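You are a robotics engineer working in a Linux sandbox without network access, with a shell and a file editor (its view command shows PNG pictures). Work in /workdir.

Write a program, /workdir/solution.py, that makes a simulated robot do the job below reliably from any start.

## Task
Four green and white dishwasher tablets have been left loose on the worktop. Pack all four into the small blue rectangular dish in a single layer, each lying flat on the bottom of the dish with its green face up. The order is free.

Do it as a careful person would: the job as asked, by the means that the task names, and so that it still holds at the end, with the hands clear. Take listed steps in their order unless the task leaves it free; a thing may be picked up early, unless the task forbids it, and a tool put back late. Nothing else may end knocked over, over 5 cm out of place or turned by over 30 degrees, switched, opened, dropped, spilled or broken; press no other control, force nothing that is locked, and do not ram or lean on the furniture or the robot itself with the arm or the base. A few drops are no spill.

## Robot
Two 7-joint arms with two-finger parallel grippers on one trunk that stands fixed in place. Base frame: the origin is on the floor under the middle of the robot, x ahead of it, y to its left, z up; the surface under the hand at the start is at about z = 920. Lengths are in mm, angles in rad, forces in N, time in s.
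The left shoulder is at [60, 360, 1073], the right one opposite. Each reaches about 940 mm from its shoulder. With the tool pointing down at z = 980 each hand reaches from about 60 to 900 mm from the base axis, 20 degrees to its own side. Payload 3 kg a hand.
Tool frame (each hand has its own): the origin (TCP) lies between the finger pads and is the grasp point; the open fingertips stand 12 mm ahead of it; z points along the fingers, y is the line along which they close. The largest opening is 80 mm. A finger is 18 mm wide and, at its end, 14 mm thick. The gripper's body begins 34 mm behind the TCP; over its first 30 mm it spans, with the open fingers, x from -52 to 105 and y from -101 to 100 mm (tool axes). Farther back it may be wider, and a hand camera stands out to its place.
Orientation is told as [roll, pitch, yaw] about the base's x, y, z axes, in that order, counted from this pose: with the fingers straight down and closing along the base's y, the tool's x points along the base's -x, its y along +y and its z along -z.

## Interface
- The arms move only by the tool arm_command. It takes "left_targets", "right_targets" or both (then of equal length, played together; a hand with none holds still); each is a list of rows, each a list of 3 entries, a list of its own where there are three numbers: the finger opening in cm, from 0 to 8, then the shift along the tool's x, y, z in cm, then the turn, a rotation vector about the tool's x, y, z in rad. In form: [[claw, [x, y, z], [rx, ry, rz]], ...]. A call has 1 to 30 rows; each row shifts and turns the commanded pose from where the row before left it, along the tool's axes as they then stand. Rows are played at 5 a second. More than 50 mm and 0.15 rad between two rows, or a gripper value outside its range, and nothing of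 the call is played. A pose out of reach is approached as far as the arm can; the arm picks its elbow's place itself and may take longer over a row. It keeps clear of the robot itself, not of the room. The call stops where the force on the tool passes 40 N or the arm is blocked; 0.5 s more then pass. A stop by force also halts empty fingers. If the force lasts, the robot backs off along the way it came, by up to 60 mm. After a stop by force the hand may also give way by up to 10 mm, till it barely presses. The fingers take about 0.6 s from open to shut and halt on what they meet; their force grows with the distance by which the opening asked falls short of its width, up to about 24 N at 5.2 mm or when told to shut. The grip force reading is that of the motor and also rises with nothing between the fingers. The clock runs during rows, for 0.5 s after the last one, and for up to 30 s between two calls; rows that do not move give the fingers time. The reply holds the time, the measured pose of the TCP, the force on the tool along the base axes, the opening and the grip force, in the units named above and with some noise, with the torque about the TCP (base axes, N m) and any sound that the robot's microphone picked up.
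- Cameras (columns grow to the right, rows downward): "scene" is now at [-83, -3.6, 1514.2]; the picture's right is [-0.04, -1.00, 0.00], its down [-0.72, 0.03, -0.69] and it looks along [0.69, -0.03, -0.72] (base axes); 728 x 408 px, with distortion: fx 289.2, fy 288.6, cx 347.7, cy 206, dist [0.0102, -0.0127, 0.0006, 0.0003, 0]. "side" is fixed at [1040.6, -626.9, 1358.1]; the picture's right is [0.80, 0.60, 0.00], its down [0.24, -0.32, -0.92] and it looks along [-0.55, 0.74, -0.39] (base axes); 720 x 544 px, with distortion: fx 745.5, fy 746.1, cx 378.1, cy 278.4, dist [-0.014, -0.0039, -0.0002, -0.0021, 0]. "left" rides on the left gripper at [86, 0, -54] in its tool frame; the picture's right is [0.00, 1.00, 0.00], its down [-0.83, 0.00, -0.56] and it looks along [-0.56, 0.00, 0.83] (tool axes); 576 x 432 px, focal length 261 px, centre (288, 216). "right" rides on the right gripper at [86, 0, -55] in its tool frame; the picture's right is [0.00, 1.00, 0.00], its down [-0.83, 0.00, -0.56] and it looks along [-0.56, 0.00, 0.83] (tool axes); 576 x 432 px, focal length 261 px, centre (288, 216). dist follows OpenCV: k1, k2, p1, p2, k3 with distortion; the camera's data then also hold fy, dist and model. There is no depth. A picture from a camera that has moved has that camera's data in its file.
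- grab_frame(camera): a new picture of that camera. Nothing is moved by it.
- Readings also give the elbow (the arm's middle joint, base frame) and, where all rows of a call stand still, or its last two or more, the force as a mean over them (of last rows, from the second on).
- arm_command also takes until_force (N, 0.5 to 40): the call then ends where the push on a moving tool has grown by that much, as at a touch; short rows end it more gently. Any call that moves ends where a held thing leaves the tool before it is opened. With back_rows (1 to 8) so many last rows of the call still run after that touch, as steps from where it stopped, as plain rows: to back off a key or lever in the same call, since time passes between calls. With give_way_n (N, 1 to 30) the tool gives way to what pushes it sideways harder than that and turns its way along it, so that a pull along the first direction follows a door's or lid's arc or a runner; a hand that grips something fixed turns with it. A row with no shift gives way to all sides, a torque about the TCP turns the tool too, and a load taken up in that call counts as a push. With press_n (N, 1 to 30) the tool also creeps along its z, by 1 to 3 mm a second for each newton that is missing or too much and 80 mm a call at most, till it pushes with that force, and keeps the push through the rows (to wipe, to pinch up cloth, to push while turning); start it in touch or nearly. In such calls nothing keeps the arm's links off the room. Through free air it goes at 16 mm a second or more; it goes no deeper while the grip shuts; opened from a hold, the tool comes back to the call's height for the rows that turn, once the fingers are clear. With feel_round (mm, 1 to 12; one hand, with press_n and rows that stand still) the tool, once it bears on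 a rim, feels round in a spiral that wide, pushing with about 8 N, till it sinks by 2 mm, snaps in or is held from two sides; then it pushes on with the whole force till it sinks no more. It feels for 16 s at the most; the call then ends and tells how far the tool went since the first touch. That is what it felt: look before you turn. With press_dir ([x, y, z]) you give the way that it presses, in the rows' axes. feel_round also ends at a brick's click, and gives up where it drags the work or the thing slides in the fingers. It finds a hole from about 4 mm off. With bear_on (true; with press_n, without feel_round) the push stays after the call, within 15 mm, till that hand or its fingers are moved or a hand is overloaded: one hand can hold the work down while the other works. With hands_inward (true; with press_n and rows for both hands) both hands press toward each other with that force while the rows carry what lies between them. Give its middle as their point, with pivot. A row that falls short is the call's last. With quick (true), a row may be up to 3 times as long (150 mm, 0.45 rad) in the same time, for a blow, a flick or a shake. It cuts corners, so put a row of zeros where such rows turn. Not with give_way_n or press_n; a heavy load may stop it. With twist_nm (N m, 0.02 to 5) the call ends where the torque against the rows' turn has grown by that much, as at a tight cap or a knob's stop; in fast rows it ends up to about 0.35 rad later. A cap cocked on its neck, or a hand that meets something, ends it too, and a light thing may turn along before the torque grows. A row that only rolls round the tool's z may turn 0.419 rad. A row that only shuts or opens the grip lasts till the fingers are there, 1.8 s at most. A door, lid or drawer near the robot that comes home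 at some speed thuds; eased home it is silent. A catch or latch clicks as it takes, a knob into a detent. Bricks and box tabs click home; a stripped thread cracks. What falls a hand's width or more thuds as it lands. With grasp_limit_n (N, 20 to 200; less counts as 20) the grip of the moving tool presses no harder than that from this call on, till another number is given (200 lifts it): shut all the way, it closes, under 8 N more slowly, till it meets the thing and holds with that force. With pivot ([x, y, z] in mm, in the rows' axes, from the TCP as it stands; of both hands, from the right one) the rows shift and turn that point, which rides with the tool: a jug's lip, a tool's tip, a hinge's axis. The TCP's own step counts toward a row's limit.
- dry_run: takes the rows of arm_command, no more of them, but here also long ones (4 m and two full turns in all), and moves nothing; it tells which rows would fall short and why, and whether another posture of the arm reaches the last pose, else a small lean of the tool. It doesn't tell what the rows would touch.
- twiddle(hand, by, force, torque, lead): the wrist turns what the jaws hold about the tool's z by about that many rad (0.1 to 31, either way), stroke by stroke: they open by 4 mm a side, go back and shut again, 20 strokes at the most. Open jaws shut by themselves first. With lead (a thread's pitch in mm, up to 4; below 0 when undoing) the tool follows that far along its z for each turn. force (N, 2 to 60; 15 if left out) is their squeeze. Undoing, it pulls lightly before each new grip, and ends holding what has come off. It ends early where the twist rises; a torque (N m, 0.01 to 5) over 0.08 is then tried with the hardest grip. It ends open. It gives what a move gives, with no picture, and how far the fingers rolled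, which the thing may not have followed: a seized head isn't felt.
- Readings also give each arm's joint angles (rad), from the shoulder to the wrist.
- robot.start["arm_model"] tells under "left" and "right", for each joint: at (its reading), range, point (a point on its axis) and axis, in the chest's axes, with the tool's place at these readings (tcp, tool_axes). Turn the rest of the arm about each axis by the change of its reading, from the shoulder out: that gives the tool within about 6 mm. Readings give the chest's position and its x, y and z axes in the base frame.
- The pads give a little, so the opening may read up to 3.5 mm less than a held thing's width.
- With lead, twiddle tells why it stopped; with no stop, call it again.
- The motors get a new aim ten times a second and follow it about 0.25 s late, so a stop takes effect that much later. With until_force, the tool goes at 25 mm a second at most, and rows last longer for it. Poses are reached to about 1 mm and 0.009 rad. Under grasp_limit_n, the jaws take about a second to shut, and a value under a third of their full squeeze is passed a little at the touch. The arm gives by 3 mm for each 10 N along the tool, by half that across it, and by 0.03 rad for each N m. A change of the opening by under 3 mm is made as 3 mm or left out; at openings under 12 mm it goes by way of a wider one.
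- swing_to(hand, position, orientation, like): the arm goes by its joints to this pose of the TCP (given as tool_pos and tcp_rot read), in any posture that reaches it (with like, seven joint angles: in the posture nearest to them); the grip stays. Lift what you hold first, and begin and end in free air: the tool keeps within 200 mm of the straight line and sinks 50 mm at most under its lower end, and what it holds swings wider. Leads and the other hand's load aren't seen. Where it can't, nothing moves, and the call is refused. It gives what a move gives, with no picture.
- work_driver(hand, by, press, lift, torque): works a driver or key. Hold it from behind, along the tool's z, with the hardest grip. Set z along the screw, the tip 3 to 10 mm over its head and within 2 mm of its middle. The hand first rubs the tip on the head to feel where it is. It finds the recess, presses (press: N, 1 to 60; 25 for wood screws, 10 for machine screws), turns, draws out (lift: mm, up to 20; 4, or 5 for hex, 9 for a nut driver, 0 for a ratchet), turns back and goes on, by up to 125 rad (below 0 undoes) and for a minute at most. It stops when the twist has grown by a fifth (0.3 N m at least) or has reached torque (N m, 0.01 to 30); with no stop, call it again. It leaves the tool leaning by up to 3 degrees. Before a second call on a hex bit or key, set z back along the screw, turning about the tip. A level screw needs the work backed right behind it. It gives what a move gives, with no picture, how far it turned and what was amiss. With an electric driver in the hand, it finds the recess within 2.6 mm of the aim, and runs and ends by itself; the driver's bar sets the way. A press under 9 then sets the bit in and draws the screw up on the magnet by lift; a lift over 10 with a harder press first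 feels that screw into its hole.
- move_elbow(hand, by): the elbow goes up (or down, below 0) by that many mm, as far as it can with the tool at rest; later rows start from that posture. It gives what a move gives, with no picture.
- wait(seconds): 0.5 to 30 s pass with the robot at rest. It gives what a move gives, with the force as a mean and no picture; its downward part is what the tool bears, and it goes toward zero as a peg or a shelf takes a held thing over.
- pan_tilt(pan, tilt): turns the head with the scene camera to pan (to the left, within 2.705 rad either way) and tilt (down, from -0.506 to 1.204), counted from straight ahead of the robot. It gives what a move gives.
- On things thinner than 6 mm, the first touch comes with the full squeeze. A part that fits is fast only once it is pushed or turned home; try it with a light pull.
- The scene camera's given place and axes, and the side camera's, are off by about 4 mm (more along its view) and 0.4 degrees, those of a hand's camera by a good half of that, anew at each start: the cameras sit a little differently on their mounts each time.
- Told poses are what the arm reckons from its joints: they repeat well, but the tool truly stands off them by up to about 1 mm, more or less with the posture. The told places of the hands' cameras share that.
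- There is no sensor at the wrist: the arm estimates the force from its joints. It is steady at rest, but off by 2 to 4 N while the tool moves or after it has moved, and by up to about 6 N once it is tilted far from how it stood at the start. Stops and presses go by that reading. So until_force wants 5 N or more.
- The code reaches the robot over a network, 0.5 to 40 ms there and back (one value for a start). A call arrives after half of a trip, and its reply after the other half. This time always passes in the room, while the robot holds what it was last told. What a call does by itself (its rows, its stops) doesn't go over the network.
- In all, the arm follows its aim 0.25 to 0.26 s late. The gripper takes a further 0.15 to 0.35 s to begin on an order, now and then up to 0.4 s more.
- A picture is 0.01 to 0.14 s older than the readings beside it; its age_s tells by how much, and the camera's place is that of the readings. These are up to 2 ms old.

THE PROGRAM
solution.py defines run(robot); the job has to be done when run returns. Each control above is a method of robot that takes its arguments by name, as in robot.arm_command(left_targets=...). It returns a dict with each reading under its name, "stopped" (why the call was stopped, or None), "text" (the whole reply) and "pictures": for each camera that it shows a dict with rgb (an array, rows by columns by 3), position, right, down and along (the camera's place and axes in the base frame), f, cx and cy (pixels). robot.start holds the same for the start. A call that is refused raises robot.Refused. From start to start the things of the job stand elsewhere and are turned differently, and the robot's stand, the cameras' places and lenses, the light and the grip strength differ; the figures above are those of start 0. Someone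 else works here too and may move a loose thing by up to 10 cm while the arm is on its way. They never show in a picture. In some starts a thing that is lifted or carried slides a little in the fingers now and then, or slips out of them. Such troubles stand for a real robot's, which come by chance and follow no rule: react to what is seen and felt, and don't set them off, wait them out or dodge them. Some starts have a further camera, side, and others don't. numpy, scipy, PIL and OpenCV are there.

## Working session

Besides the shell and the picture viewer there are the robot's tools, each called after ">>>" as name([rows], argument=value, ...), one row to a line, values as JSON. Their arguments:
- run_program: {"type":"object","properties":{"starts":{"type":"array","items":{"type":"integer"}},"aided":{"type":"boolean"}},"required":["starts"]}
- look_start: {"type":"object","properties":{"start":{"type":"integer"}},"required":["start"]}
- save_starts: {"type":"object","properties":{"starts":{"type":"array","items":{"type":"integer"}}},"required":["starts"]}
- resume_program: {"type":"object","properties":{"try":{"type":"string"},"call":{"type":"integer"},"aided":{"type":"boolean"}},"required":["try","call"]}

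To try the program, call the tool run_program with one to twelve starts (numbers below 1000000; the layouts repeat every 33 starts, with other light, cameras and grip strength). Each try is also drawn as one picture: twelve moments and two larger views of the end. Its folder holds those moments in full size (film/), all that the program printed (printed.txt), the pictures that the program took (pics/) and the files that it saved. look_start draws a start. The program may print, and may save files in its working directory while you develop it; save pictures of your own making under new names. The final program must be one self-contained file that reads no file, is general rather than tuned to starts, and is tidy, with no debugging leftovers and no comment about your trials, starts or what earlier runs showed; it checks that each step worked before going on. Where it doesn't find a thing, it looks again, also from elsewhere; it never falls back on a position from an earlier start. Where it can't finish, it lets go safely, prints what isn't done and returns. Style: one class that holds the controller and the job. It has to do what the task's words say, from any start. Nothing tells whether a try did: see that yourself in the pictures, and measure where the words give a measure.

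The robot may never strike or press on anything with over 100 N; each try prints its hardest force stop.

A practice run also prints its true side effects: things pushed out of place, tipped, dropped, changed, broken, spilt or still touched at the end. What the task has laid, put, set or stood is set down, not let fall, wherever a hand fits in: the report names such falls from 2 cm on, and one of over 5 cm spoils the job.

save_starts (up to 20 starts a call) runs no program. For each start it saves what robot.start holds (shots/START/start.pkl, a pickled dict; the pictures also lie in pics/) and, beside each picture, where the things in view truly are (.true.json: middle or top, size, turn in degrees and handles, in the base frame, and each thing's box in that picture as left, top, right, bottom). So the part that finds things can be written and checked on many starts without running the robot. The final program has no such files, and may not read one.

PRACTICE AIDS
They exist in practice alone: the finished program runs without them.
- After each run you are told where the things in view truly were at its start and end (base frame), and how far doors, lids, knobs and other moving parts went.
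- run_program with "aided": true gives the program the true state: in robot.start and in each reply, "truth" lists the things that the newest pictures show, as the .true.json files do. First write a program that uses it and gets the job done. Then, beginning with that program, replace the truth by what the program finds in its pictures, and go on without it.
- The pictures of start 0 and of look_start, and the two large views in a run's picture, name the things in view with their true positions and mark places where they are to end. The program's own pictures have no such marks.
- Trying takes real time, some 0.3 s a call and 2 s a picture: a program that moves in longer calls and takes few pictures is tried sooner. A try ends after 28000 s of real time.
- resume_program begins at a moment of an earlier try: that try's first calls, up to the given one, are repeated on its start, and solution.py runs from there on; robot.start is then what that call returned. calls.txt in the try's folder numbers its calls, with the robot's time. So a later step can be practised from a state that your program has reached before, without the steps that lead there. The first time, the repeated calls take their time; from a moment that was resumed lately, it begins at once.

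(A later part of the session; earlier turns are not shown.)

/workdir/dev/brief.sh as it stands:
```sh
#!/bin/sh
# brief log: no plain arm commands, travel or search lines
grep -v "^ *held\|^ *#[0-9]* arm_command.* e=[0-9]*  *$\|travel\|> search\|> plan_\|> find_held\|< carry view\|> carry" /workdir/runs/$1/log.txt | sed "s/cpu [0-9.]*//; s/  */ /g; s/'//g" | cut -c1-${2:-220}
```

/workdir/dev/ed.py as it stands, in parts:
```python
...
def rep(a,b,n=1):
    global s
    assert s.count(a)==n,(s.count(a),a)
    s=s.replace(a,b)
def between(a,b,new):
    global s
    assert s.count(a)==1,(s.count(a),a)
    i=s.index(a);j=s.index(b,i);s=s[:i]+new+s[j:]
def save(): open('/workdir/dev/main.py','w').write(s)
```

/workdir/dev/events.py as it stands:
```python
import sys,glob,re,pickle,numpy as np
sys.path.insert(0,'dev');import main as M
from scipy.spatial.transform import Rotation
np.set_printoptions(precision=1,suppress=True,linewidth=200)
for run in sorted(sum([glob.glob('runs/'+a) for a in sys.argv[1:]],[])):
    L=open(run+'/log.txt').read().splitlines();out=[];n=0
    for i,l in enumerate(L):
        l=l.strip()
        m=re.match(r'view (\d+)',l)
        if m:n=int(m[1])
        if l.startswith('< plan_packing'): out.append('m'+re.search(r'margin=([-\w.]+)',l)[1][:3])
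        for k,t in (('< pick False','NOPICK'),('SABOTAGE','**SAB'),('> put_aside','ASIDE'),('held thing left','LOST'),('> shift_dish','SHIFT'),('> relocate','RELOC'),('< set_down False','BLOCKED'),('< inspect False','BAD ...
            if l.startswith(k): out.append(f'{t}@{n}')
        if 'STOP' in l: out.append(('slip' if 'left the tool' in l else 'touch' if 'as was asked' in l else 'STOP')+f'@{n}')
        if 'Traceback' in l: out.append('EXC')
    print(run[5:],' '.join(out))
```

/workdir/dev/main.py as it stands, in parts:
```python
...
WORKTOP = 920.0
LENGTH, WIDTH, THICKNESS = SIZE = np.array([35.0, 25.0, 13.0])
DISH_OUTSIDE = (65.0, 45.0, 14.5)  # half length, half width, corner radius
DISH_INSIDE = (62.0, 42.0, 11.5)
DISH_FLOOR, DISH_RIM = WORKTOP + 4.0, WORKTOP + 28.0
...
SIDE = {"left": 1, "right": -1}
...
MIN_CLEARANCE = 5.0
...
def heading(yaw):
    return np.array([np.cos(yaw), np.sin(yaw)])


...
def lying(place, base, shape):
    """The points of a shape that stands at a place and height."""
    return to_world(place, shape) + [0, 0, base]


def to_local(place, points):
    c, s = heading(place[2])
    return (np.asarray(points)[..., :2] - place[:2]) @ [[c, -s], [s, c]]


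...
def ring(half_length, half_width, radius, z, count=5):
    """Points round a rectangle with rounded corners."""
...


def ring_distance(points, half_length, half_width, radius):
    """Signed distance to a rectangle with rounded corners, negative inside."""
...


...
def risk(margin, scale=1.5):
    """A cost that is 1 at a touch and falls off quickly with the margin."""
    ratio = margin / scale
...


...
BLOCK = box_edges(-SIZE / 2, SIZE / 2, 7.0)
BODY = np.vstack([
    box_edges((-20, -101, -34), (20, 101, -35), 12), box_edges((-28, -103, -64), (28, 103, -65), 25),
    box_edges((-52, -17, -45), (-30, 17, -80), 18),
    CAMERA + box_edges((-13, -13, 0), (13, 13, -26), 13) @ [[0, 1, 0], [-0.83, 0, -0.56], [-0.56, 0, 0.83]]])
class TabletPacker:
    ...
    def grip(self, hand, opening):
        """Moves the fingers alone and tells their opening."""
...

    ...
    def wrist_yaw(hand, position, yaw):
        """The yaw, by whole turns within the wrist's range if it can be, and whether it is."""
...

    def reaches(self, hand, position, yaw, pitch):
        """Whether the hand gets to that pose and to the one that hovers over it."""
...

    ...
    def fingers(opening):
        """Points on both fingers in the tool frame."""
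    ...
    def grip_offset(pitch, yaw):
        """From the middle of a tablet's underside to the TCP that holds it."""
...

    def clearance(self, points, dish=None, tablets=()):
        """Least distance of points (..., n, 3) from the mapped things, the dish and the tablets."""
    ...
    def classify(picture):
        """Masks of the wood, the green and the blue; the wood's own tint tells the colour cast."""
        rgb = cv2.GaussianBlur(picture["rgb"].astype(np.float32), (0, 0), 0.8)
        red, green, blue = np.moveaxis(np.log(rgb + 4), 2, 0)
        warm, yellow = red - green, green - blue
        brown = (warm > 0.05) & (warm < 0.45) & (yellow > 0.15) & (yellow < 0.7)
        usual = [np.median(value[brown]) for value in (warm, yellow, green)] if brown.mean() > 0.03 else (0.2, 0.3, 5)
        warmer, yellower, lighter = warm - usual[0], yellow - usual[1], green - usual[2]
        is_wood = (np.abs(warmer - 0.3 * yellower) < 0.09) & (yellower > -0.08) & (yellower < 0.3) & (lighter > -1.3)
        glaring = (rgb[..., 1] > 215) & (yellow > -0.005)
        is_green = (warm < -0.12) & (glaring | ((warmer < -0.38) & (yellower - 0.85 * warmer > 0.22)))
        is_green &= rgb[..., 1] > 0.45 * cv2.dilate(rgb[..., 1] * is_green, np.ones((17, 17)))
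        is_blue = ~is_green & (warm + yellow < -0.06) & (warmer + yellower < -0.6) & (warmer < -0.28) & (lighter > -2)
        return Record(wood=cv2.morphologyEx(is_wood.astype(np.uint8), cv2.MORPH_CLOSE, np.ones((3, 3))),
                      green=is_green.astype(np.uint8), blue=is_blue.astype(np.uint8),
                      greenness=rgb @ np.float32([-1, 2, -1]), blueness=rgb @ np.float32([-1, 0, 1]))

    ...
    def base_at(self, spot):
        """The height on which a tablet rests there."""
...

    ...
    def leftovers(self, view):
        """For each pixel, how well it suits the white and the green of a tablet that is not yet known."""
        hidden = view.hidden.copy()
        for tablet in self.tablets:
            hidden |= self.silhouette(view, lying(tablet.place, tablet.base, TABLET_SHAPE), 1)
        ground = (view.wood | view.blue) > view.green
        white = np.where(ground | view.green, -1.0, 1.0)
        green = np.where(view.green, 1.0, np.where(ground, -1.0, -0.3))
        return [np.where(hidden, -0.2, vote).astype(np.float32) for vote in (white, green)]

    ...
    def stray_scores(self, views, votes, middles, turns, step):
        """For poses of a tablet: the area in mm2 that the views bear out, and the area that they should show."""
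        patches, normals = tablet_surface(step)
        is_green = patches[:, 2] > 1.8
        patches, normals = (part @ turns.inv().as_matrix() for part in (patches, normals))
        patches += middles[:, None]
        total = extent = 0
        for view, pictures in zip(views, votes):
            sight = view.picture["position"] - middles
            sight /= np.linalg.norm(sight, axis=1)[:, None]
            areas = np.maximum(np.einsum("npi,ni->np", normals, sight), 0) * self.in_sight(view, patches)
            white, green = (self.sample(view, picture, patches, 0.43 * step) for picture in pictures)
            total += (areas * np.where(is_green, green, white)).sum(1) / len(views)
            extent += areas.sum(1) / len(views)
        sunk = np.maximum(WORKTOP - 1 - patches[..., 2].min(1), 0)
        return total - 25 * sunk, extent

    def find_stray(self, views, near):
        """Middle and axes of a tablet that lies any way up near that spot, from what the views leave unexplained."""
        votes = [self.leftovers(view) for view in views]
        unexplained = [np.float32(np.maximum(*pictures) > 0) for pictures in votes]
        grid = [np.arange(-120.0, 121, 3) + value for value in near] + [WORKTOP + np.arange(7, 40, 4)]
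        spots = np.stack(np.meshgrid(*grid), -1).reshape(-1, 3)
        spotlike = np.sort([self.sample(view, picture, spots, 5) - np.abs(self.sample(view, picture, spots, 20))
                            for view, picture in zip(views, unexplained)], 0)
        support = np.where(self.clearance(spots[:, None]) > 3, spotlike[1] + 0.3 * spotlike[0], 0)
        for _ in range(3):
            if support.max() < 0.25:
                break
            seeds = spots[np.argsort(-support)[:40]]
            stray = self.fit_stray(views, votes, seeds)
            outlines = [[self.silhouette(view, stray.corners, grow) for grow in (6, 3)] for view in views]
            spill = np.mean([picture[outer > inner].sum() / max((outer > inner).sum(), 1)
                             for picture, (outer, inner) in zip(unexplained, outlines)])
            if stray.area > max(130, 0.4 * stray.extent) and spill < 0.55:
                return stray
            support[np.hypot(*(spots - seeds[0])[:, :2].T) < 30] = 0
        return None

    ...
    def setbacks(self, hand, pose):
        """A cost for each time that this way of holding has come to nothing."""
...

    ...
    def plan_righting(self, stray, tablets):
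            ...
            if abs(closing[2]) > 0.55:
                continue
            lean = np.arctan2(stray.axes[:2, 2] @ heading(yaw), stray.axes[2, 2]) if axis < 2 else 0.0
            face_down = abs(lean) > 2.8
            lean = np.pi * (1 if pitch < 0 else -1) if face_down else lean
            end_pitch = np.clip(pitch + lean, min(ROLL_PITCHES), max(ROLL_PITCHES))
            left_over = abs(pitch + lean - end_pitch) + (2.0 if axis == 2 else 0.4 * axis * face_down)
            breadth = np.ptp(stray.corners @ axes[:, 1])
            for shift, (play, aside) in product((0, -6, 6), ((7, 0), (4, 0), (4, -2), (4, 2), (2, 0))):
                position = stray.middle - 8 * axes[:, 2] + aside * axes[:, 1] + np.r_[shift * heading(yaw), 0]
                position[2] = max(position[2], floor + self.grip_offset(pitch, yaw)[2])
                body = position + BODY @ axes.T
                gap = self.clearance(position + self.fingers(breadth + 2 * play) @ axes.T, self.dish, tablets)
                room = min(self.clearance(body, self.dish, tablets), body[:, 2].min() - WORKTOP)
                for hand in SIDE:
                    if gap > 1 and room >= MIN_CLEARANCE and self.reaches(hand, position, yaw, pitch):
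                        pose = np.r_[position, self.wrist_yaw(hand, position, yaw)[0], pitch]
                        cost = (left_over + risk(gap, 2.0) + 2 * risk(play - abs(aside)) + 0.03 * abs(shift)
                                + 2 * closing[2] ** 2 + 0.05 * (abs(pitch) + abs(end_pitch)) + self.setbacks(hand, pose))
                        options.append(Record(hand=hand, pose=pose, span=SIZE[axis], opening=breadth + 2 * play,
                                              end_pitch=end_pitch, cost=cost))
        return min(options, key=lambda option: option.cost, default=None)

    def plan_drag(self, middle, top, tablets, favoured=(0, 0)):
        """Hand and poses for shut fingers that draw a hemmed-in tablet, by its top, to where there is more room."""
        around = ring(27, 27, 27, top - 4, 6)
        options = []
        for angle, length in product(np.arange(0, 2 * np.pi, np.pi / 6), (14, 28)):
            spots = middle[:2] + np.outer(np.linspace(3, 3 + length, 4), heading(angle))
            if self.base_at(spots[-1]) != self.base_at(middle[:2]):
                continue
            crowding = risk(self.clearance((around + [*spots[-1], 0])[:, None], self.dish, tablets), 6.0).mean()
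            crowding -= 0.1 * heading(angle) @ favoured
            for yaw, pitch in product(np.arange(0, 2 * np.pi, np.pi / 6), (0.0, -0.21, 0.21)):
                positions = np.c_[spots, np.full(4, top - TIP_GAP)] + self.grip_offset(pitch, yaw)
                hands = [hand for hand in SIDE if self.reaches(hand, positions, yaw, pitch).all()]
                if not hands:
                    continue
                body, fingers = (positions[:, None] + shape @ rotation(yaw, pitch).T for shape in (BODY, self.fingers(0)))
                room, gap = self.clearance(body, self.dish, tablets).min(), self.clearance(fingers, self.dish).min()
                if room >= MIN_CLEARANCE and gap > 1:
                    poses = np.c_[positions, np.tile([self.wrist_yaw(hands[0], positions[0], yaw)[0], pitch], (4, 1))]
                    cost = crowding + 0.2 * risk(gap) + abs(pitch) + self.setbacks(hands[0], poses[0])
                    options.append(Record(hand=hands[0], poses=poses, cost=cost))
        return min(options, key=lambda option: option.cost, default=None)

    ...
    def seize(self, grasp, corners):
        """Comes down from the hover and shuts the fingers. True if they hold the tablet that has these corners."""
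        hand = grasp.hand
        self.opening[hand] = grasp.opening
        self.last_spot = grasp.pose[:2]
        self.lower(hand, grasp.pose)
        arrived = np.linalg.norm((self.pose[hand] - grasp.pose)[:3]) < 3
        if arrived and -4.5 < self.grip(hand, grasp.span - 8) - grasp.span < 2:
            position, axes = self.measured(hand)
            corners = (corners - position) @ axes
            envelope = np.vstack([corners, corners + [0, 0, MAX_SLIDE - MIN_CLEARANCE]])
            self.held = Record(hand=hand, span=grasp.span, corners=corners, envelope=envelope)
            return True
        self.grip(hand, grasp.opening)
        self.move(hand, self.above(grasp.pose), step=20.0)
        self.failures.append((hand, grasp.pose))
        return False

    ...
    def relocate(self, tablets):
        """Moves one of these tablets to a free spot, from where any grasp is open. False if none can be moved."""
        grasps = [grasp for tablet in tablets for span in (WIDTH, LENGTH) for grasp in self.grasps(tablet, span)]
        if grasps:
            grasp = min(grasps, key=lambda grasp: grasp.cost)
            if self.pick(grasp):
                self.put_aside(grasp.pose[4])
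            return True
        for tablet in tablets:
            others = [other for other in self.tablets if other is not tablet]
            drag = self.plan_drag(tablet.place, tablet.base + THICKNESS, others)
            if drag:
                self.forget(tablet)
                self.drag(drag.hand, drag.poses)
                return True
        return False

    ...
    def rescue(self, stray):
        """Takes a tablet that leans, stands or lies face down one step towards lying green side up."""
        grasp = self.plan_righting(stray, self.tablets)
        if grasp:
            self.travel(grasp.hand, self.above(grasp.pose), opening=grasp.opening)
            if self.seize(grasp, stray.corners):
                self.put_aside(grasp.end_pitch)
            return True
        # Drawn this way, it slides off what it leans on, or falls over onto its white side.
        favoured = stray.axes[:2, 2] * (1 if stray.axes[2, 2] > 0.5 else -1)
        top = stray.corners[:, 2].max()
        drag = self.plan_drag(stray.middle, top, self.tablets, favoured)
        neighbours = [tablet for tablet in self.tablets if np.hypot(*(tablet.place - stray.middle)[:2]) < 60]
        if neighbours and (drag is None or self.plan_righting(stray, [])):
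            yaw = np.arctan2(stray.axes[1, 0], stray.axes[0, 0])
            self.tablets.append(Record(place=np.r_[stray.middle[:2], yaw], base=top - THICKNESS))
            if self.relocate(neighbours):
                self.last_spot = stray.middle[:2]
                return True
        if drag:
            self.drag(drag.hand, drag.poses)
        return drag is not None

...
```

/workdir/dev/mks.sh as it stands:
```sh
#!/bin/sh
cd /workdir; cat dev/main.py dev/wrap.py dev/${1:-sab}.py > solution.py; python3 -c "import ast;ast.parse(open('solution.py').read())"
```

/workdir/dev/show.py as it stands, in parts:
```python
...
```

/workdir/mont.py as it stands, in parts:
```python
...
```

```bash
cd /workdir; cat dev/ed.py; python3 - <<'E'
exec(open('/workdir/dev/ed.py').read())
rep('''        return Record(wood=cv2.morphologyEx(is_wood.astype(np.uint8), cv2.MORPH_CLOSE, np.ones((3, 3))),
                      green=is_green.astype(np.uint8), blue=is_blue.astype(np.uint8),
''','''        is_wood = cv2.morphologyEx(is_wood.astype(np.uint8), cv2.MORPH_CLOSE, np.ones((3, 3)))
        is_pale = (is_wood == 0) & ~is_green & ~is_blue & (warmer < 0.08) & (lighter > -1.8)
        return Record(wood=is_wood, green=is_green.astype(np.uint8), blue=is_blue.astype(np.uint8), pale=is_pale,
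''')
rep('''"""Masks of the wood, the green and the blue; the wood's own tint tells the colour cast."""''','''"""Masks of the wood and of what is green, blue or pale; the wood's own tint tells the colour cast."""''')
rep('''        ground = (view.wood | view.blue) > view.green
        white = np.where(ground | view.green, -1.0, 1.0)
        green = np.where(view.green, 1.0, np.where(ground, -1.0, -0.3))
''','''        relief = view.greenness / np.maximum(cv2.GaussianBlur(view.greenness, (0, 0), 3), 10) - 1
        white = np.where(view.pale, 1.0, -1.0)
        green = np.where(view.green, 1 + np.clip(3 * relief, -1, 1), np.where(view.pale, -0.3, -1.0))
''')
rep('''        unexplained = [np.float32(np.maximum(*pictures) > 0) for pictures in votes]
''','''        unexplained = [np.float32(np.maximum(*pictures) > -0.1) for pictures in votes]
''')
rep('''            spill = np.mean([picture[outer > inner].sum() / max((outer > inner).sum(), 1)
                             for picture, (outer, inner) in zip(unexplained, outlines)])
            if stray.area > max(130, 0.4 * stray.extent) and spill < 0.55:
                return stray
''','''            spill = np.mean([(white[outer > inner] > 0).sum() / max((outer > inner).sum(), 1)
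                             for (white, _), (outer, inner) in zip(votes, outlines)])
            green = np.mean([(green[inner > 0] > -0.1).sum() for (_, green), (_, inner) in zip(votes, outlines)])
            print("      cand", stray.middle, int(stray.area), int(stray.extent), round(spill, 2), green, support.max())
            if stray.area > max(130, 0.4 * stray.extent) and spill < 0.55:
                return stray
''')
save()
E
python3 dev/stray.py 013_start128:23:29:37:45:76 013_start127:31 013_start129:28 013_start130:31 2>&1 | cut -c1-200
```

```text
s=open('/workdir/dev/main.py').read()
def rep(a,b,n=1):
    global s
    assert s.count(a)==n,(s.count(a),a)
    s=s.replace(a,b)
def between(a,b,new):
    global s
    assert s.count(a)==1,(s.count(a),a)
    i=s.index(a);j=s.index(b,i);s=s[:i]+new+s[j:]
def save(): open('/workdir/dev/main.py','w').write(s)
      cand [797.5 -33.5 929.7] 815 983 0.03 33.75 0.71538925
runs/013_start128 23 4 (array([797.5, -33.5, 929.7]), 170, 815, 983) true ([795.0, -34.0, 931.0], 180) 2.5
    None
      cand [804.5 -21.8 930.2] 823 994 0.0 20.0 0.7484722
runs/013_start128 29 3 (array([804.5, -21.8, 930.2]), 171, 823, 994) true ([803.0, -22.0, 931.0], 180) 2.9
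    ('left', array([808.2, -21.2, 940.9,  -0.4,   0.3]), np.float64(25.0), 35, np.float64(-0.8), np.float64(3.75))
      cand [593.2 -52.9 925.6] 891 975 0.0 0.0 0.73629254
runs/013_start128 37 3 (array([593.2, -52.9, 925.6]), 180, 891, 975) true ([593.0, -52.0, 927.0], 180) 2.7
    ('left', array([590.7, -49.8, 937.4,  -0.9,   0.5]), np.float64(35.0), 49, np.float64(-0.8), np.float64(1.91))
      cand [576.2 -33.7 931.9] 614 654 0.01 346.75 0.83911586
runs/013_start128 45 3 (array([576.2, -33.7, 931.9]), 83, 614, 654) true ([576.0, -32.0, 932.0], 90) 2.6
    ('left', array([575.7, -29.7, 938.8,  -1.4,   0.5]), np.float64(35.0), 49, np.float64(-0.8), np.float64(0.21))
      cand [840.8   8.8 938.4] 458 510 0.12 346.5 0.8068302
runs/013_start128 76 3 (array([840.8,   8.8, 938.4]), 85, 458, 510) true ([839.0, 8.0, 941.0], 90) 2.7
    ('left', array([839.3,  12.5, 945.3,  -1.2,   0.5]), np.float64(13.0), 30, np.float64(0.52), np.float64(2.22))
      cand [721.3  55.6 938.2] 321 560 0.01 181.25 0.83345264
runs/013_start127 31 3 (array([721.3,  55.6, 938.2]), 88, 321, 560) true ([723.0, 58.0, 941.0], 90) 2.6
    None
      cand [684.8  -6.5 938.8] 514 619 0.07 503.75 0.7412689
runs/013_start129 28 4 (array([684.8,  -6.5, 938.8]), 86, 514, 619) true ([688.0, -9.0, 941.0], 90) 2.9
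    None
      cand [699.8   5.6 942.9] 1014 976 0.21 1655.25 0.65029055
runs/013_start130 31 2 (array([699.8,   5.6, 942.9]), 1, 1014, 976) true ([697.0, 6.0, 944.0], 0) 2.8
    ('left', array([699.8,   5.6, 950.9,  -0.3,   0. ]), np.float64(25.0), 39, np.float64(-0.006776564718746801), np.float64(0.41))
```

```bash
cd /workdir; python3 - <<'E'
exec(open('/workdir/dev/ed.py').read())
rep('''            green = np.mean([(green[inner > 0] > -0.1).sum() for (_, green), (_, inner) in zip(votes, outlines)])
            print("      cand", stray.middle, int(stray.area), int(stray.extent), round(spill, 2), green, support.max())
            if stray.area > max(130, 0.4 * stray.extent) and spill < 0.55:
''','''            share = 0.6 if stray.axes[2, 2] < -0.8 else 0.4  # other things may be white, too
            if stray.area > max(130, share * stray.extent) and spill < 0.5:
''')
rep('''        support = np.where(self.clearance(spots[:, None]) > 3, spotlike[1] + 0.3 * spotlike[0], 0)
''','''        was_bare = self.clearance(np.minimum(spots, [np.inf, np.inf, WORKTOP + 2])[:, None]) > 3
        support = np.where(was_bare, spotlike[1] + 0.3 * spotlike[0], 0)
''')
between('''            for shift, (play, aside) in product((0, -6, 6)''','''        return min(options, key=lambda option: option.cost, default=None)

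    def plan_drag''','''            tips = self.grip_offset(pitch, yaw)[2]
            for shift, lift in product((0, -6, 6), (0, 6, 12)):
                position = stray.middle - 8 * axes[:, 2] + np.r_[shift * heading(yaw), lift]
                position[2] = max(position[2], floor + tips)
                body = position + BODY @ axes.T
                room = min(self.clearance(body, self.dish, tablets), body[:, 2].min() - WORKTOP)
                pads = position + 6 * axes[:, 2]
                if room < MIN_CLEARANCE or np.delete(np.abs((pads - stray.middle) @ stray.axes) - SIZE / 2, axis).max() > 0:
                    continue
                for hand, (play, aside) in product(SIDE, ((7, 0), (4, 0), (4, -2), (4, 2), (2, 0))):
                    if not self.reaches(hand, position, yaw, pitch):
                        continue
                    pose = np.r_[position + aside * axes[:, 1], self.wrist_yaw(hand, position, yaw)[0], pitch]
                    gap = self.clearance(pose[:3] + self.fingers(breadth + 2 * play) @ axes.T, self.dish, tablets)
                    cost = (left_over + risk(gap, 2.0) + 2 * risk(play - abs(aside)) + 0.03 * abs(shift) + 0.02 * lift
                            + 2 * closing[2] ** 2 + 0.05 * (abs(pitch) + abs(end_pitch)) + self.setbacks(hand, pose))
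                    if gap > 1:
                        options.append(Record(hand=hand, pose=pose, span=SIZE[axis], opening=breadth + 2 * play,
                                              end_pitch=end_pitch, cost=cost))
''')
between('''    def plan_drag(self''','''            crowding = risk(''','''    def plan_drag(self, corners, tablets, favoured=(0, 0)):
        """Hand and poses for shut fingers that draw a hemmed-in tablet, by its top, to where there is more room."""
        middle, top = corners.mean(0)[:2], corners[:, 2].max()
        around = ring(27, 27, 27, top - 4, 6)
        wall, side = (DISH_INSIDE, 1) if self.base_at(middle) == DISH_FLOOR else (DISH_OUTSIDE, -1)

        def overlap(shift):
            return (side * ring_distance(to_local(self.dish, corners[:, :2] + shift), *wall)).max()

        options = []
        for angle, length in product(np.arange(0, 2 * np.pi, np.pi / 6), (14, 28)):
            spots = middle + np.outer(np.linspace(3, 3 + length, 4), heading(angle))
            if overlap(length * heading(angle)) > max(overlap(0), 0) + 1:
                continue
''')
rep('''self.plan_drag(tablet.place, tablet.base + THICKNESS, others)''','''self.plan_drag(lying(tablet.place, tablet.base + THICKNESS / 2, BLOCK), others)''')
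rep('''        top = stray.corners[:, 2].max()
        drag = self.plan_drag(stray.middle, top, self.tablets, favoured)
''','''        drag = self.plan_drag(stray.corners, self.tablets, favoured)
''')
rep('''base=top - THICKNESS))''','''base=stray.corners[:, 2].max() - THICKNESS))''')
rep('''        if arrived and -4.5 < self.grip(hand, grasp.span - 8) - grasp.span < 2:
''','''        width = self.grip(hand, grasp.span - 8) if arrived else 0.0
        if abs(width - grasp.span) < 4.5:
''')
rep('''Record(hand=hand, span=grasp.span, corners=corners''','''Record(hand=hand, span=max(width, grasp.span), corners=corners''')
save()
E
python3 dev/stray.py 013_start128:23:29:37:45:76 013_start127:31:37 013_start129:28:48:66 013_start130:31 2>&1 | cut -c1-200 | sed 's/np.float64//g'
```

```text
runs/013_start128 23 4 (array([797.5, -33.5, 929.7]), 170, 815, 983) true ([795.0, -34.0, 931.0], 180) 2.9
    None
runs/013_start128 29 3 (array([804.5, -21.8, 930.2]), 171, 823, 994) true ([803.0, -22.0, 931.0], 180) 2.8
    ('left', array([808.2, -21.2, 940.9,  -0.4,   0.3]), (25.0), 35, (-0.8), (3.75))
runs/013_start128 37 3 (array([593.2, -52.9, 925.6]), 180, 891, 975) true ([593.0, -52.0, 927.0], 180) 2.7
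    ('left', array([591.4, -50.7, 936.9,  -0.9,   0.3]), (35.0), 49, (-0.8), (2.07))
runs/013_start128 45 3 (array([576.2, -33.7, 931.9]), 83, 614, 654) true ([576.0, -32.0, 932.0], 90) 2.9
    ('left', array([575.7, -29.7, 938.8,  -1.4,   0.5]), (35.0), 49, (-0.8), (0.21))
runs/013_start128 76 3 (array([840.8,   8.8, 938.4]), 85, 458, 510) true ([839.0, 8.0, 941.0], 90) 2.7
    ('right', array([832.4,   5.4, 957.7,   3.5,  -0.4]), (25.0), 40, (-0.8), (1.7))
runs/013_start127 31 3 (array([721.3,  55.6, 938.2]), 88, 321, 560) true ([723.0, 58.0, 941.0], 90) 2.6
    ('left', array([723.7,  58.1, 957.6,  -2.9,  -0.4]), (25.0), 33, (-0.8), (2.63))
runs/013_start127 37 3 (array([708.9,  49.8, 940.2]), 86, 364, 558) true ([710.0, 52.0, 941.0], 90) 2.7
    ('left', array([710.4,  50.2, 954. ,  -2.9,   0.2]), (25.0), 41, (-0.8), (1.26))
runs/013_start129 28 4 (array([684.8,  -6.5, 938.8]), 86, 514, 619) true ([688.0, -9.0, 941.0], 90) 2.6
    ('right', array([682. , -14.8, 958.4,   1.2,   0.3]), (13.0), 29, (0.35), (2.86))
runs/013_start129 48 4 (array([667.6,   9.1, 940.6]), 88, 462, 561) true ([669.0, 7.0, 941.0], 90) 2.7
    ('left', array([666.6,   6.2, 960. ,  -1.9,  -0.4]), (13.0), 28, (-0.4), (2.43))
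runs/013_start129 66 4 (array([665.1,   9.4, 940.8]), 88, 409, 550) true ([667.0, 8.0, 941.0], 90) 2.7
    ('left', array([666.6,   9.3, 960.6,  -3.2,   0.2]), (25.0), 34, (-0.8), (1.34))
runs/013_start130 31 2 (array([699.8,   5.6, 942.9]), 1, 1014, 976) true ([697.0, 6.0, 944.0], 0) 2.9
    ('left', array([699.8,   5.6, 950.9,  -0.3,   0. ]), (25.0), 39, (-0.006776564718746801), (0.41))
```

```bash
cd /workdir; python3 - <<'E'
exec(open('/workdir/dev/ed.py').read())
rep('''                position[2] = max(position[2], floor + tips)
                body = position + BODY @ axes.T
                room = min(self.clearance(body, self.dish, tablets), body[:, 2].min() - WORKTOP)
                pads = position + 6 * axes[:, 2]
                if room < MIN_CLEARANCE or np.delete(np.abs((pads - stray.middle) @ stray.axes) - SIZE / 2, axis).max() > 0:
                    continue
''','''                beyond = np.abs((position + 5 * axes[:, 2] - stray.middle) @ stray.axes) > SIZE / 2
                position[2] = max(position[2], floor + tips)
                body = position + BODY @ axes.T
                room = min(self.clearance(body, self.dish, tablets), body[:, 2].min() - WORKTOP)
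                if beyond.any() or room < MIN_CLEARANCE:
                    continue
''')
rep('''        sunk = np.maximum(WORKTOP - 1 - patches[..., 2].min(1), 0)
''','''        floor = np.where(ring_distance(to_local(self.dish, middles), *DISH_INSIDE) < 0, DISH_FLOOR, WORKTOP)
        sunk = np.maximum(floor - 0.5 - patches[..., 2].min(1), 0)
''')
save()
E
python3 dev/stray.py 013_start128:23:29:37:45:76 013_start127:31:37 013_start129:28:48:66 013_start130:31 2>&1 | cut -c1-200 | sed 's/np.float64//g'; sh dev/mks.sh
```

```text
runs/013_start128 23 4 (array([797.5, -33.5, 930.7]), 177, 808, 976) true ([795.0, -34.0, 931.0], 180) 2.5
    None
runs/013_start128 29 3 (array([804.8, -21.8, 930.8]), 176, 819, 991) true ([803.0, -22.0, 931.0], 180) 2.4
    ('left', array([808.6, -21.1, 940.9,  -0.4,   0.3]), (25.0), 34, (-0.8), (3.55))
runs/013_start128 37 3 (array([593.5, -52.6, 926.1]), 180, 888, 976) true ([593.0, -52.0, 927.0], 180) 2.5
    ('right', array([596. , -55.7, 937.4,   2.2,   0.5]), (35.0), 49, (-0.8), (1.91))
runs/013_start128 45 3 (array([576. , -33.8, 932.6]), 82, 609, 660) true ([576.0, -32.0, 932.0], 90) 2.6
    ('right', array([575.3, -28.1, 938.2,   1.7,  -0.8]), (35.0), 49, (0.52), (0.2))
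runs/013_start128 76 3 (array([840.3,   9. , 941.4]), 85, 435, 514) true ([839.0, 8.0, 941.0], 90) 2.5
    ('right', array([837.4,   7.8, 960.8,   3.5,  -0.4]), (25.0), 39, (-0.8), (1.48))
runs/013_start127 31 3 (array([721. ,  55.7, 941.2]), 89, 310, 563) true ([723.0, 58.0, 941.0], 90) 2.4
    ('left', array([722.6,  56. , 961. ,  -2.9,   0.2]), (25.0), 33, (-0.8), (1.48))
runs/013_start127 37 3 (array([709. ,  49.9, 941.7]), 87, 355, 555) true ([710.0, 52.0, 941.0], 90) 3.0
    ('left', array([710.5,  50.2, 955.5,  -2.9,   0.2]), (25.0), 40, (-0.8), (1.3))
runs/013_start129 28 4 (array([684.9,  -6.8, 941.4]), 86, 494, 628) true ([688.0, -9.0, 941.0], 90) 3.1
    ('left', array([685.1,  -6.9, 959. ,  -3.5,  -0.8]), (25.0), 39, (-0.8), (2.44))
runs/013_start129 48 4 (array([667.3,   9.1, 941.3]), 90, 459, 557) true ([669.0, 7.0, 941.0], 90) 2.6
    ('left', array([665.3,   7.6, 961.1,  -3.4,  -0.2]), (25.0), 34, (-0.8), (2.28))
runs/013_start129 66 4 (array([665.1,   9.4, 941.2]), 89, 408, 551) true ([667.0, 8.0, 941.0], 90) 2.7
    ('left', array([666.7,   9.2, 961. ,  -3.2,   0.2]), (25.0), 33, (-0.8), (1.26))
runs/013_start130 31 2 (array([699.7,   5.5, 942.8]), 1, 1014, 977) true ([697.0, 6.0, 944.0], 0) 2.5
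    ('left', array([699.7,   5.5, 950.8,  -3.4,   0. ]), (25.0), 39, (-0.01155973851477916), (0.42))
```

>>> run_program(starts=[127,128,129,130], aided=true)

```text
start 127: the program ran to its end; ended at 239 s after 121 calls; force stops 0; side effects: none; picture: runs/014_start127/film.png
truly, at the start (base frame, mm): dishwasher tablet middle [583.0, 176.0, 927.0], turned -22.0 degrees; tablet dish top [745.0, 25.0, 924.0], turned 89.0 degrees; dishwasher tablet middle [607.0, 49.0, 927.0], turned 26.0 degrees; dishwasher tablet middle [643.0, -123.0, 927.0], turned -94.0 degrees; dishwasher tablet middle [670.0, -200.0, 927.0], turned 104.0 degrees; spoon middle [748.0, 310.0, 929.0], turned -97.0 degrees; coffee tin lid middle [805.0, 155.0, 988.0], turned -90.0 degrees; dish brush middle [750.0, -230.0, 940.0], turned -88.0 degrees; ground coffee tin middle [805.0, 155.0, 955.0], turned -90.0 degrees; teaspoon middle [815.0, 325.0, 927.0], turned -76.0 degrees; tablet dish middle [745.0, 25.0, 934.0], turned 89.0 degrees; right hot plate heat dial middle [843.0, -320.0, 963.0], turned to 210.0 degrees (shut 210.0, open 0.0); kettle switch middle [893.0, 157.0, 958.0], turned to 0.0 degrees (shut 0.0, open 14.0); mug middle [798.0, 475.0, 967.0], turned 155.0 degrees; left hot plate heat dial middle [843.0, -90.0, 963.0], turned to 210.0 degrees (shut 210.0, open 0.0); kettle lid middle [991.0, 209.0, 1135.0], turned to -0.0 degrees (shut 0.0, open 82.0)
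truly, at the end (base frame, mm): dishwasher tablet middle [747.0, 53.0, 931.0], turned 8.0 degrees; tablet dish top [743.0, 19.0, 924.0], turned 90.0 degrees; dishwasher tablet middle [724.0, -4.0, 931.0], turned -1.0 degrees; dishwasher tablet middle [742.0, 23.0, 931.0], turned 180.0 degrees; dishwasher tablet middle [761.0, -9.0, 931.0], turned -180.0 degrees; tumbler middle [755.0, 595.0, 966.0], turned -90.0 degrees
truly, parts that move: right hot plate heat dial turns from 210 (shut) to 0 (open) degrees: 210 at the start, 210 to 210 on the way, 210 at the end; kettle switch turns from 0 (shut) to 14 (open) degrees: 0 at the start, 0 to 0 on the way, 0 at the end; left hot plate heat dial turns from 210 (shut) to 0 (open) degrees: 210 at the start, 210 to 210 on the way, 210 at the end; kettle lid turns from 0 (shut) to 82 (open) degrees: -0 at the start, -0 to -0 on the way, -0 at the end; kitchen scale tare button slides from 0 (shut) to 2 (open) mm: -0 at the start, -0 to -0 on the way, -0 at the end; store cupboard drawer slides from 0 (shut) to 585 (open) mm: 0 at the start, 0 to 0 on the way, 0 at the end; top drawer slides from 0 (shut) to 585 (open) mm: 0 at the start, 0 to 0 on the way, 0 at the end
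All four tablets lie flat in the dish, green face up.

start 128: the program ran to its end; ended at 528 s after 301 calls; force stops 0; side effects: none; picture: runs/014_start128/film.png
truly, at the start (base frame, mm): dishwasher tablet middle [586.0, 124.0, 927.0], turned -112.0 degrees; tablet dish top [802.0, 7.0, 924.0], turned -69.0 degrees; dishwasher tablet middle [700.0, 68.0, 927.0], turned 98.0 degrees; dishwasher tablet middle [686.0, -28.0, 927.0], turned -30.0 degrees; dishwasher tablet middle [717.0, -244.0, 927.0], turned -109.0 degrees; spoon middle [798.0, 310.0, 929.0], turned -97.0 degrees; coffee tin lid middle [855.0, 155.0, 988.0], turned -90.0 degrees; ground coffee tin middle [855.0, 155.0, 955.0], turned -90.0 degrees; dish brush middle [800.0, -230.0, 940.0], turned -88.0 degrees; teaspoon middle [865.0, 325.0, 927.0], turned -76.0 degrees; tablet dish middle [802.0, 7.0, 934.0], turned -69.0 degrees; mug middle [848.0, 475.0, 967.0], turned 155.0 degrees
truly, at the end (base frame, mm): dishwasher tablet middle [812.0, 35.0, 931.0], turned -158.0 degrees; tablet dish top [803.0, 7.0, 924.0], turned -68.0 degrees; dishwasher tablet middle [796.0, -22.0, 931.0], turned 21.0 degrees; dishwasher tablet middle [776.0, 21.0, 931.0], turned -158.0 degrees; dishwasher tablet middle [832.0, -8.0, 931.0], turned 22.0 degrees
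truly, parts that move: left hot plate heat dial turns from 210 (shut) to 0 (open) degrees: 210 at the start, 210 to 210 on the way, 210 at the end; kettle switch turns from 0 (shut) to 14 (open) degrees: 0 at the start, 0 to 0 on the way, 0 at the end; right hot plate heat dial turns from 210 (shut) to 0 (open) degrees: 210 at the start, 210 to 210 on the way, 210 at the end; kettle lid turns from 0 (shut) to 82 (open) degrees: -0 at the start, -0 to -0 on the way, -0 at the end; store cupboard drawer slides from 0 (shut) to 585 (open) mm: 0 at the start, 0 to 0 on the way, 0 at the end; top drawer slides from 0 (shut) to 585 (open) mm: 0 at the start, 0 to 0 on the way, 0 at the end
All four tablets lie flat in the dish, green face up.

start 129: the program ran to its end; ended at 384 s after 209 calls; force stops 0; side effects: none; picture: runs/014_start129/film.png
truly, at the start (base frame, mm): dishwasher tablet middle [479.0, 61.0, 927.0], turned 11.0 degrees; tablet dish top [715.0, -30.0, 924.0], turned -90.0 degrees; dishwasher tablet middle [635.0, -73.0, 927.0], turned -36.0 degrees; dishwasher tablet middle [520.0, -132.0, 927.0], turned -6.0 degrees; dishwasher tablet middle [415.0, -259.0, 927.0], turned 140.0 degrees; coffee tin lid middle [755.0, 105.0, 988.0], turned -90.0 degrees; ground coffee tin middle [755.0, 105.0, 955.0], turned -90.0 degrees; spoon middle [698.0, 260.0, 929.0], turned -97.0 degrees; kettle lid middle [941.0, 159.0, 1135.0], turned to -0.0 degrees (shut 0.0, open 82.0); teaspoon middle [765.0, 275.0, 927.0], turned -76.0 degrees; dish brush middle [700.0, -280.0, 940.0], turned -88.0 degrees; kettle switch middle [843.0, 107.0, 958.0], turned to 0.0 degrees (shut 0.0, open 14.0); tablet dish middle [715.0, -30.0, 934.0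], turned -90.0 degrees; kettle middle [940.0, 131.0, 1034.0], turned -90.0 degrees; mug middle [748.0, 425.0, 967.0], turned 155.0 degrees; kitchen scale tare button middle [849.0, 330.0, 939.0], slid to -0.0 (shut 0.0, open 2.0)
truly, at the end (base frame, mm): dishwasher tablet middle [717.0, -23.0, 931.0], turned 13.0 degrees; tablet dish top [709.0, -31.0, 924.0], turned -87.0 degrees; dishwasher tablet middle [707.0, 8.0, 931.0], turned 12.0 degrees; dishwasher tablet middle [734.0, -51.0, 931.0], turned -80.0 degrees; dishwasher tablet middle [692.0, -56.0, 931.0], turned -176.0 degrees; tumbler middle [705.0, 545.0, 966.0], turned -90.0 degrees; dish brush middle [700.0, -280.0, 940.0], turned -88.0 degrees; mug middle [748.0, 425.0, 967.0], turned 155.0 degrees; spoon middle [698.0, 260.0, 929.0], turned -97.0 degrees; espresso cup middle [755.0, 640.0, 948.0], turned -140.0 degrees
truly, parts that move: kettle lid turns from 0 (shut) to 82 (open) degrees: -0 at the start, -0 to -0 on the way, -0 at the end; kettle switch turns from 0 (shut) to 14 (open) degrees: 0 at the start, 0 to 0 on the way, 0 at the end; kitchen scale tare button slides from 0 (shut) to 2 (open) mm: -0 at the start, -0 to -0 on the way, -0 at the end; right hot plate heat dial turns from 210 (shut) to 0 (open) degrees: 210 at the start, 210 to 210 on the way, 210 at the end; left hot plate heat dial turns from 210 (shut) to 0 (open) degrees: 210 at the start, 210 to 210 on the way, 210 at the end; store cupboard drawer slides from 0 (shut) to 585 (open) mm: 0 at the start, 0 to 0 on the way, 0 at the end; top drawer slides from 0 (shut) to 585 (open) mm: 0 at the start, 0 to 0 on the way, 0 at the end
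All four tablets lie flat in the dish, green face up.

start 130: the program ran to its end; ended at 253 s after 125 calls; force stops 0; side effects: none; picture: runs/014_start130/film.png
truly, at the start (base frame, mm): dishwasher tablet middle [561.0, 133.0, 927.0], turned -60.0 degrees; tablet dish top [724.0, 12.0, 924.0], turned -114.0 degrees; dishwasher tablet middle [602.0, 15.0, 927.0], turned 100.0 degrees; dishwasher tablet middle [602.0, -38.0, 927.0], turned 68.0 degrees; dishwasher tablet middle [597.0, -176.0, 927.0], turned -13.0 degrees; spoon middle [748.0, 310.0, 929.0], turned -97.0 degrees; dish brush middle [750.0, -230.0, 940.0], turned -88.0 degrees; coffee tin lid middle [805.0, 155.0, 988.0], turned -90.0 degrees; ground coffee tin middle [805.0, 155.0, 955.0], turned -90.0 degrees; right hot plate heat dial middle [843.0, -320.0, 963.0], turned to 210.0 degrees (shut 210.0, open 0.0); left hot plate heat dial middle [843.0, -90.0, 963.0], turned to 210.0 degrees (shut 210.0, open 0.0); teaspoon middle [815.0, 325.0, 927.0], turned -76.0 degrees; tablet dish middle [724.0, 12.0, 934.0], turned -114.0 degrees; mug middle [798.0, 475.0, 967.0], turned 155.0 degrees; kettle switch middle [893.0, 157.0, 958.0], turned to 0.0 degrees (shut 0.0, open 14.0); kitchen scale tare button middle [899.0, 380.0, 939.0], slid to -0.0 (shut 0.0, open 2.0)
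truly, at the end (base frame, mm): dishwasher tablet middle [706.0, 12.0, 931.0], turned -114.0 degrees; tablet dish top [728.0, 8.0, 924.0], turned -114.0 degrees; dishwasher tablet middle [709.0, -31.0, 931.0], turned -115.0 degrees; dishwasher tablet middle [727.0, 15.0, 944.0], turned 46.0 degrees; dishwasher tablet middle [737.0, -4.0, 931.0], turned -25.0 degrees; tumbler middle [755.0, 595.0, 966.0], turned -90.0 degrees
truly, parts that move: right hot plate heat dial turns from 210 (shut) to 0 (open) degrees: 210 at the start, 210 to 210 on the way, 210 at the end; left hot plate heat dial turns from 210 (shut) to 0 (open) degrees: 210 at the start, 210 to 210 on the way, 210 at the end; kettle switch turns from 0 (shut) to 14 (open) degrees: 0 at the start, 0 to 0 on the way, 0 at the end; kitchen scale tare button slides from 0 (shut) to 2 (open) mm: -0 at the start, -0 to -0 on the way, -0 at the end; store cupboard drawer slides from 0 (shut) to 585 (open) mm: 0 at the start, 0 to 0 on the way, 0 at the end; kettle lid turns from 0 (shut) to 82 (open) degrees: -0 at the start, -0 to -0 on the way, -0 at the end; top drawer slides from 0 (shut) to 585 (open) mm: 0 at the start, 0 to 0 on the way, 0 at the end
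Not done: only 3 of 4 tablets were seen lying flat in the dish.
```

```bash
cd /workdir; python3 dev/events.py '014*' | cut -c1-900; cat > dev/resc.sh <<'E'
#!/bin/sh
grep "TRUE odd\|< find_stray\|> find_stray\|< seize\|< plan_righting\|< plan_drag\|> drag\|> put_aside\|SABOT\|> relocate\|< rescue\|STOP" /workdir/runs/$1/log.txt | awk '/SABOTAGE/{c++} c>=1' | sed "s/cpu [0-9.]*//; s/  */ /g; s/'//g; s/STOP stopped in.*hand):/STOP/" | cut -c1-${2:-170}
E
sh dev/resc.sh 014_start130 | tail -32
```

```text
014_start127 survey@0 m3.8 **SAB@10 m1.0 NOPICK@13 m1.0 m1.6 touch@21 m1.0 **SAB@25 exam@27 RESCUE@31 ASIDE@31 m2.2
014_start128 survey@0 m4.5 m3.5 **SAB@14 exam@16 RESCUE@20 ASIDE@20 exam@24 RESCUE@28 ASIDE@28 m3.5 slip@33 m3.6 m4.5 m2.5 RELOC@47 ASIDE@48 m2.5 **SAB@54 exam@56 RESCUE@60 ASIDE@60 m2.6 NOPICK@65 m2.5 NOPICK@68 m2.7 NOPICK@71 m2.6 NOPICK@74 m2.7 NOPICK@77 m2.6 NOPICK@80 m2.7 **SAB@84 m2.7 NOPICK@87 exam@89 exam@93 RESCUE@97 ASIDE@97 m2.6
014_start129 survey@0 m4.3 m4.3 **SAB@14 m4.1 m4.4 NOPICK@21 m4.4 RELOC@27 ASIDE@28 m4.4 **SAB@34 exam@36 RESCUE@40 ASIDE@40 m4.8 **SAB@46 exam@48 RESCUE@52 ASIDE@52 m4.8 NOPICK@57 m4.8 RELOC@59 ASIDE@60 m4.8
014_start130 survey@0 m5.8 m5.8 m5.8 **SAB@18 exam@20 RESCUE@24 ASIDE@24 m5.6 **SAB@30 m6.3 **SAB@34 exam@36 RESCUE@40
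 SABOTAGE [58. 11.] -7
 TRUE odd [([724.0, 54.0, 941.0], 90, -89.0)]
 > find_stray t=138.7 
 < find_stray {middle=[725.01 53.48 941.52], axes=[[ 0.06 -0.76 -0.65] [ 0.07 0.65 -0.76] [ 1. -0. 0.09]]} 
 < plan_righting {hand=left, pose=[726.32 55.02 960.46 0.86 0.52], span=25.00, opening=33.16, cost=1.27, end_pitch=-0.80} 
 < seize True 
 > put_aside t=152.8 [-0.80] 
 < rescue True 
 < seize True 
 SABOTAGE [-24. 10.] -35
 < seize True 
 SABOTAGE [3. 5.] -40
 TRUE odd [([727.0, 15.0, 944.0], 0, 46.0)]
 > find_stray t=240.1 
 < find_stray {middle=[738.5 -4.81 930.92], axes=[[-0.91 -0.42 0.03] [ 0.42 -0.91 0.03] [ 0.02 0.05 1. ]]} 
 > find_stray t=240.1 
 < find_stray {middle=[779.35 146.86 936.84], axes=[[-0.22 0.77 0.59] [ 0.96 0.08 0.26] [ 0.16 0.63 -0.76]]} 
 < rescue False 
```

```bash
cd /workdir; sh dev/brief.sh 014_start130 300 | tail -22 | cut -c1-300; sh dev/brief.sh 014_start128 260 | grep -n "view 6[1-8] " -A1 | head -40; python3 dev/show.py 014_start130 37 38 39 40
```

```text
 < seize True 
 < pick True 
 view 34 right dish ([728.29 8.2 1.15], err[ 0.3 0.2 -0.1]) [([739.03 -4.23 2.71], 924.0, err[ 2. -0.2 0.1]), ([707.28 11.73 1.16], 924.0, err[ 1.3 -0.3 0.5]), ([710.33 -30.9 1.13], 924.0, err[ 1.3 0.1 -0.1])] known 0 3
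 SABOTAGE [3. 5.] -40
 > inspect t=226.3 [] 
 view 35 right dish ([728.99 8.1 1.15], err[ 1. 0.1 -0.1]) [([729.07 20.23 0.81], 924.0, err[2.1 5.2 0.1]), ([707. 11.65 1.16], 924.0, err[ 1. -0.4 0.4]), ([710.37 -30.65 1.13], 924.0, err[ 1.4 0.3 -0.1]), ([738.84 -4.46 2.71], 924.0, err[ 1.8 -0.5 0.2])] known 0 3
 TRUE odd [([727.0, 15.0, 944.0], 0, 46.0)]
 view 36 right dish ([729.73 7.23 1.15], err[ 1.7 -0.8 -0.1]) [([710.8 -32.01 1.14], 924.0, err[ 1.8 -1. 0.4]), ([707.81 10.43 1.18], 924.0, err[ 1.8 -1.6 1.7])] known 0 3
 < inspect True 
 > examine t=232.3 [[729.73 7.23]] 
 view 37 right dish ([729.11 7.76 1.15], err[ 1.1 -0.2 -0.1]) [([710.28 -31.03 1.13], 924.0, err[ 1.3 -0. -0.5]), ([729.22 21.15 0.8 ], 924.0, err[ 2.2 6.1 -0.1]), ([707.04 11.5 1.15], 924.0, err[ 1. -0.5 -0.1]), ([739.05 -4.74 2.72], 924.0, err[ 2.1 -0.7 0.7])] known 0 2
 view 38 right dish ([729.34 7.9 1.15], err[ 1.3 -0.1 -0.2]) [([710.78 -31.35 1.13], 924.0, err[ 1.8 -0.4 -0.3]), ([732.06 14.67 0.8 ], 924.0, err[ 5.1 -0.3 -0.1]), ([739.23 -4.87 2.72], 924.0, err[ 2.2 -0.9 1. ])] known 0 2
 view 39 right dish ([729.76 6.7 1.15], err[ 1.8 -1.3 -0.2]) [([710.66 -32.48 1.13], 924.0, err[ 1.7 -1.5 -0. ]), ([707.79 9.82 1.16], 924.0, err[ 1.8 -2.2 0.7])] known 0 2
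 view 40 right dish ([729.13 7.2 1.15], err[ 1.1 -0.8 -0.1]) [([710.06 -31.77 1.14], 924.0, err[ 1.1 -0.8 0.1])] known 0 2
 > find_stray t=240.1 
 < find_stray {middle=[738.5 -4.81 930.92], axes=[[-0.91 -0.42 0.03] [ 0.42 -0.91 0.03] [ 0.02 0.05 1. ]]} 
 > find_stray t=240.1 
 < find_stray {middle=[779.35 146.86 936.84], axes=[[-0.22 0.77 0.59] [ 0.96 0.08 0.26] [ 0.16 0.63 -0.76]]} 
 < examine {middle=[779.35 146.86 936.84], axes=[[-0.22 0.77 0.59] [ 0.96 0.08 0.26] [ 0.16 0.63 -0.76]]} 
 > rescue t=240.1 [{middle=[779.35 146.86 936.84], axes=[[-0.22 0.77 0.59] [ 0.96 0.08 0.26] [ 0.16 0.63 -0.76]]}] 
 < rescue False 
 > abandon t=240.1 [] 
171: view 61 right dish None [([798.71 -20.97 0.38], 924.0, err[2.7 1. 0.7]), ([778.57 22.35 0.39], 924.0, err[2.6 1.3 0.6]), ([815.04 36.92 0.4 ], 924.0, err[3. 1.9 0.9])] known 0 3
172- > set_down t=307.9 [[612.96 -3.27 951.03 3.56 -0.8 ]] 
173: view 62 right dish None [([798.79 -20.69 0.38], 924.0, err[2.8 1.3 0.9]), ([815.04 37.23 0.4 ], 924.0, err[3. 2.2 0.7]), ([778.72 22.66 0.4 ], 924.0, err[2.7 1.7 0.8])] known 0 3
174- TRUE odd [([614.0, -3.0, 937.0], 90, -155.0)]
--
177: view 63 right dish ([806.15 7. 1.96], err[ 3.2 -0. 0.1]) [([778.82 21.27 0.4 ], 924.0, err[2.8 0.3 0.8]), ([798.72 -21.99 0.38], 924.0, err[2.7 0. 0.6]), ([814.61 35.54 0.39], 924.0, err[2.6 0.5 0.5])] known 0 3
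178: view 64 right dish ([805.92 7.14 1.96], err[2.9 0.1 0.1]) [([610.28 -4.92 0.35], 920.0, err[-3.7 -1.9 -4.8]), ([778.56 21.27 0.39], 924.0, err[2.6 0.3 0.6]), ([798.58 -22.1 0.38], 924.0, err[ 2.6 -0.1 0.7]), ([814.47 35.52 0.39], 924.0, err[2.5 0.5 0.2])] kno
179- < inspect True 
--
183: view 65 right dish None [] known 0 3
184- < pick False 
--
186: view 66 right dish ([806.16 7.47 1.96], err[3.2 0.5 0.2]) [([778.91 21.82 0.4 ], 924.0, err[2.9 0.8 0.7]), ([798.98 -21.45 0.39], 924.0, err[3. 0.5 1.4]), ([814.68 36.12 0.41], 924.0, err[2.7 1.1 1.3])] known 0 3
187: view 67 right dish ([805.48 6.58 1.96], err[ 2.5 -0.4 0. ]) [([608.34 -5.31 3.43], 920.0, err[-5.7 -2.3 -8.5]), ([778.3 20.64 0.4 ], 924.0, err[ 2.3 -0.4 0.7]), ([798.18 -22.66 3.53], 924.0, err[ 2.2 -0.7 1. ]), ([814.07 34.81 0.4 ], 924.0, err[ 2.1 -0.2 0.6]
188- < inspect True 
--
192: view 68 right dish None [([614.82 -2.74 0.41], 920.0, err[ 0.8 0.3 -1.3]), ([583.95 -10.84 1.97], 920.0, err[-30. -7.8 88.1])] known 2 3
193- < pick False 
```

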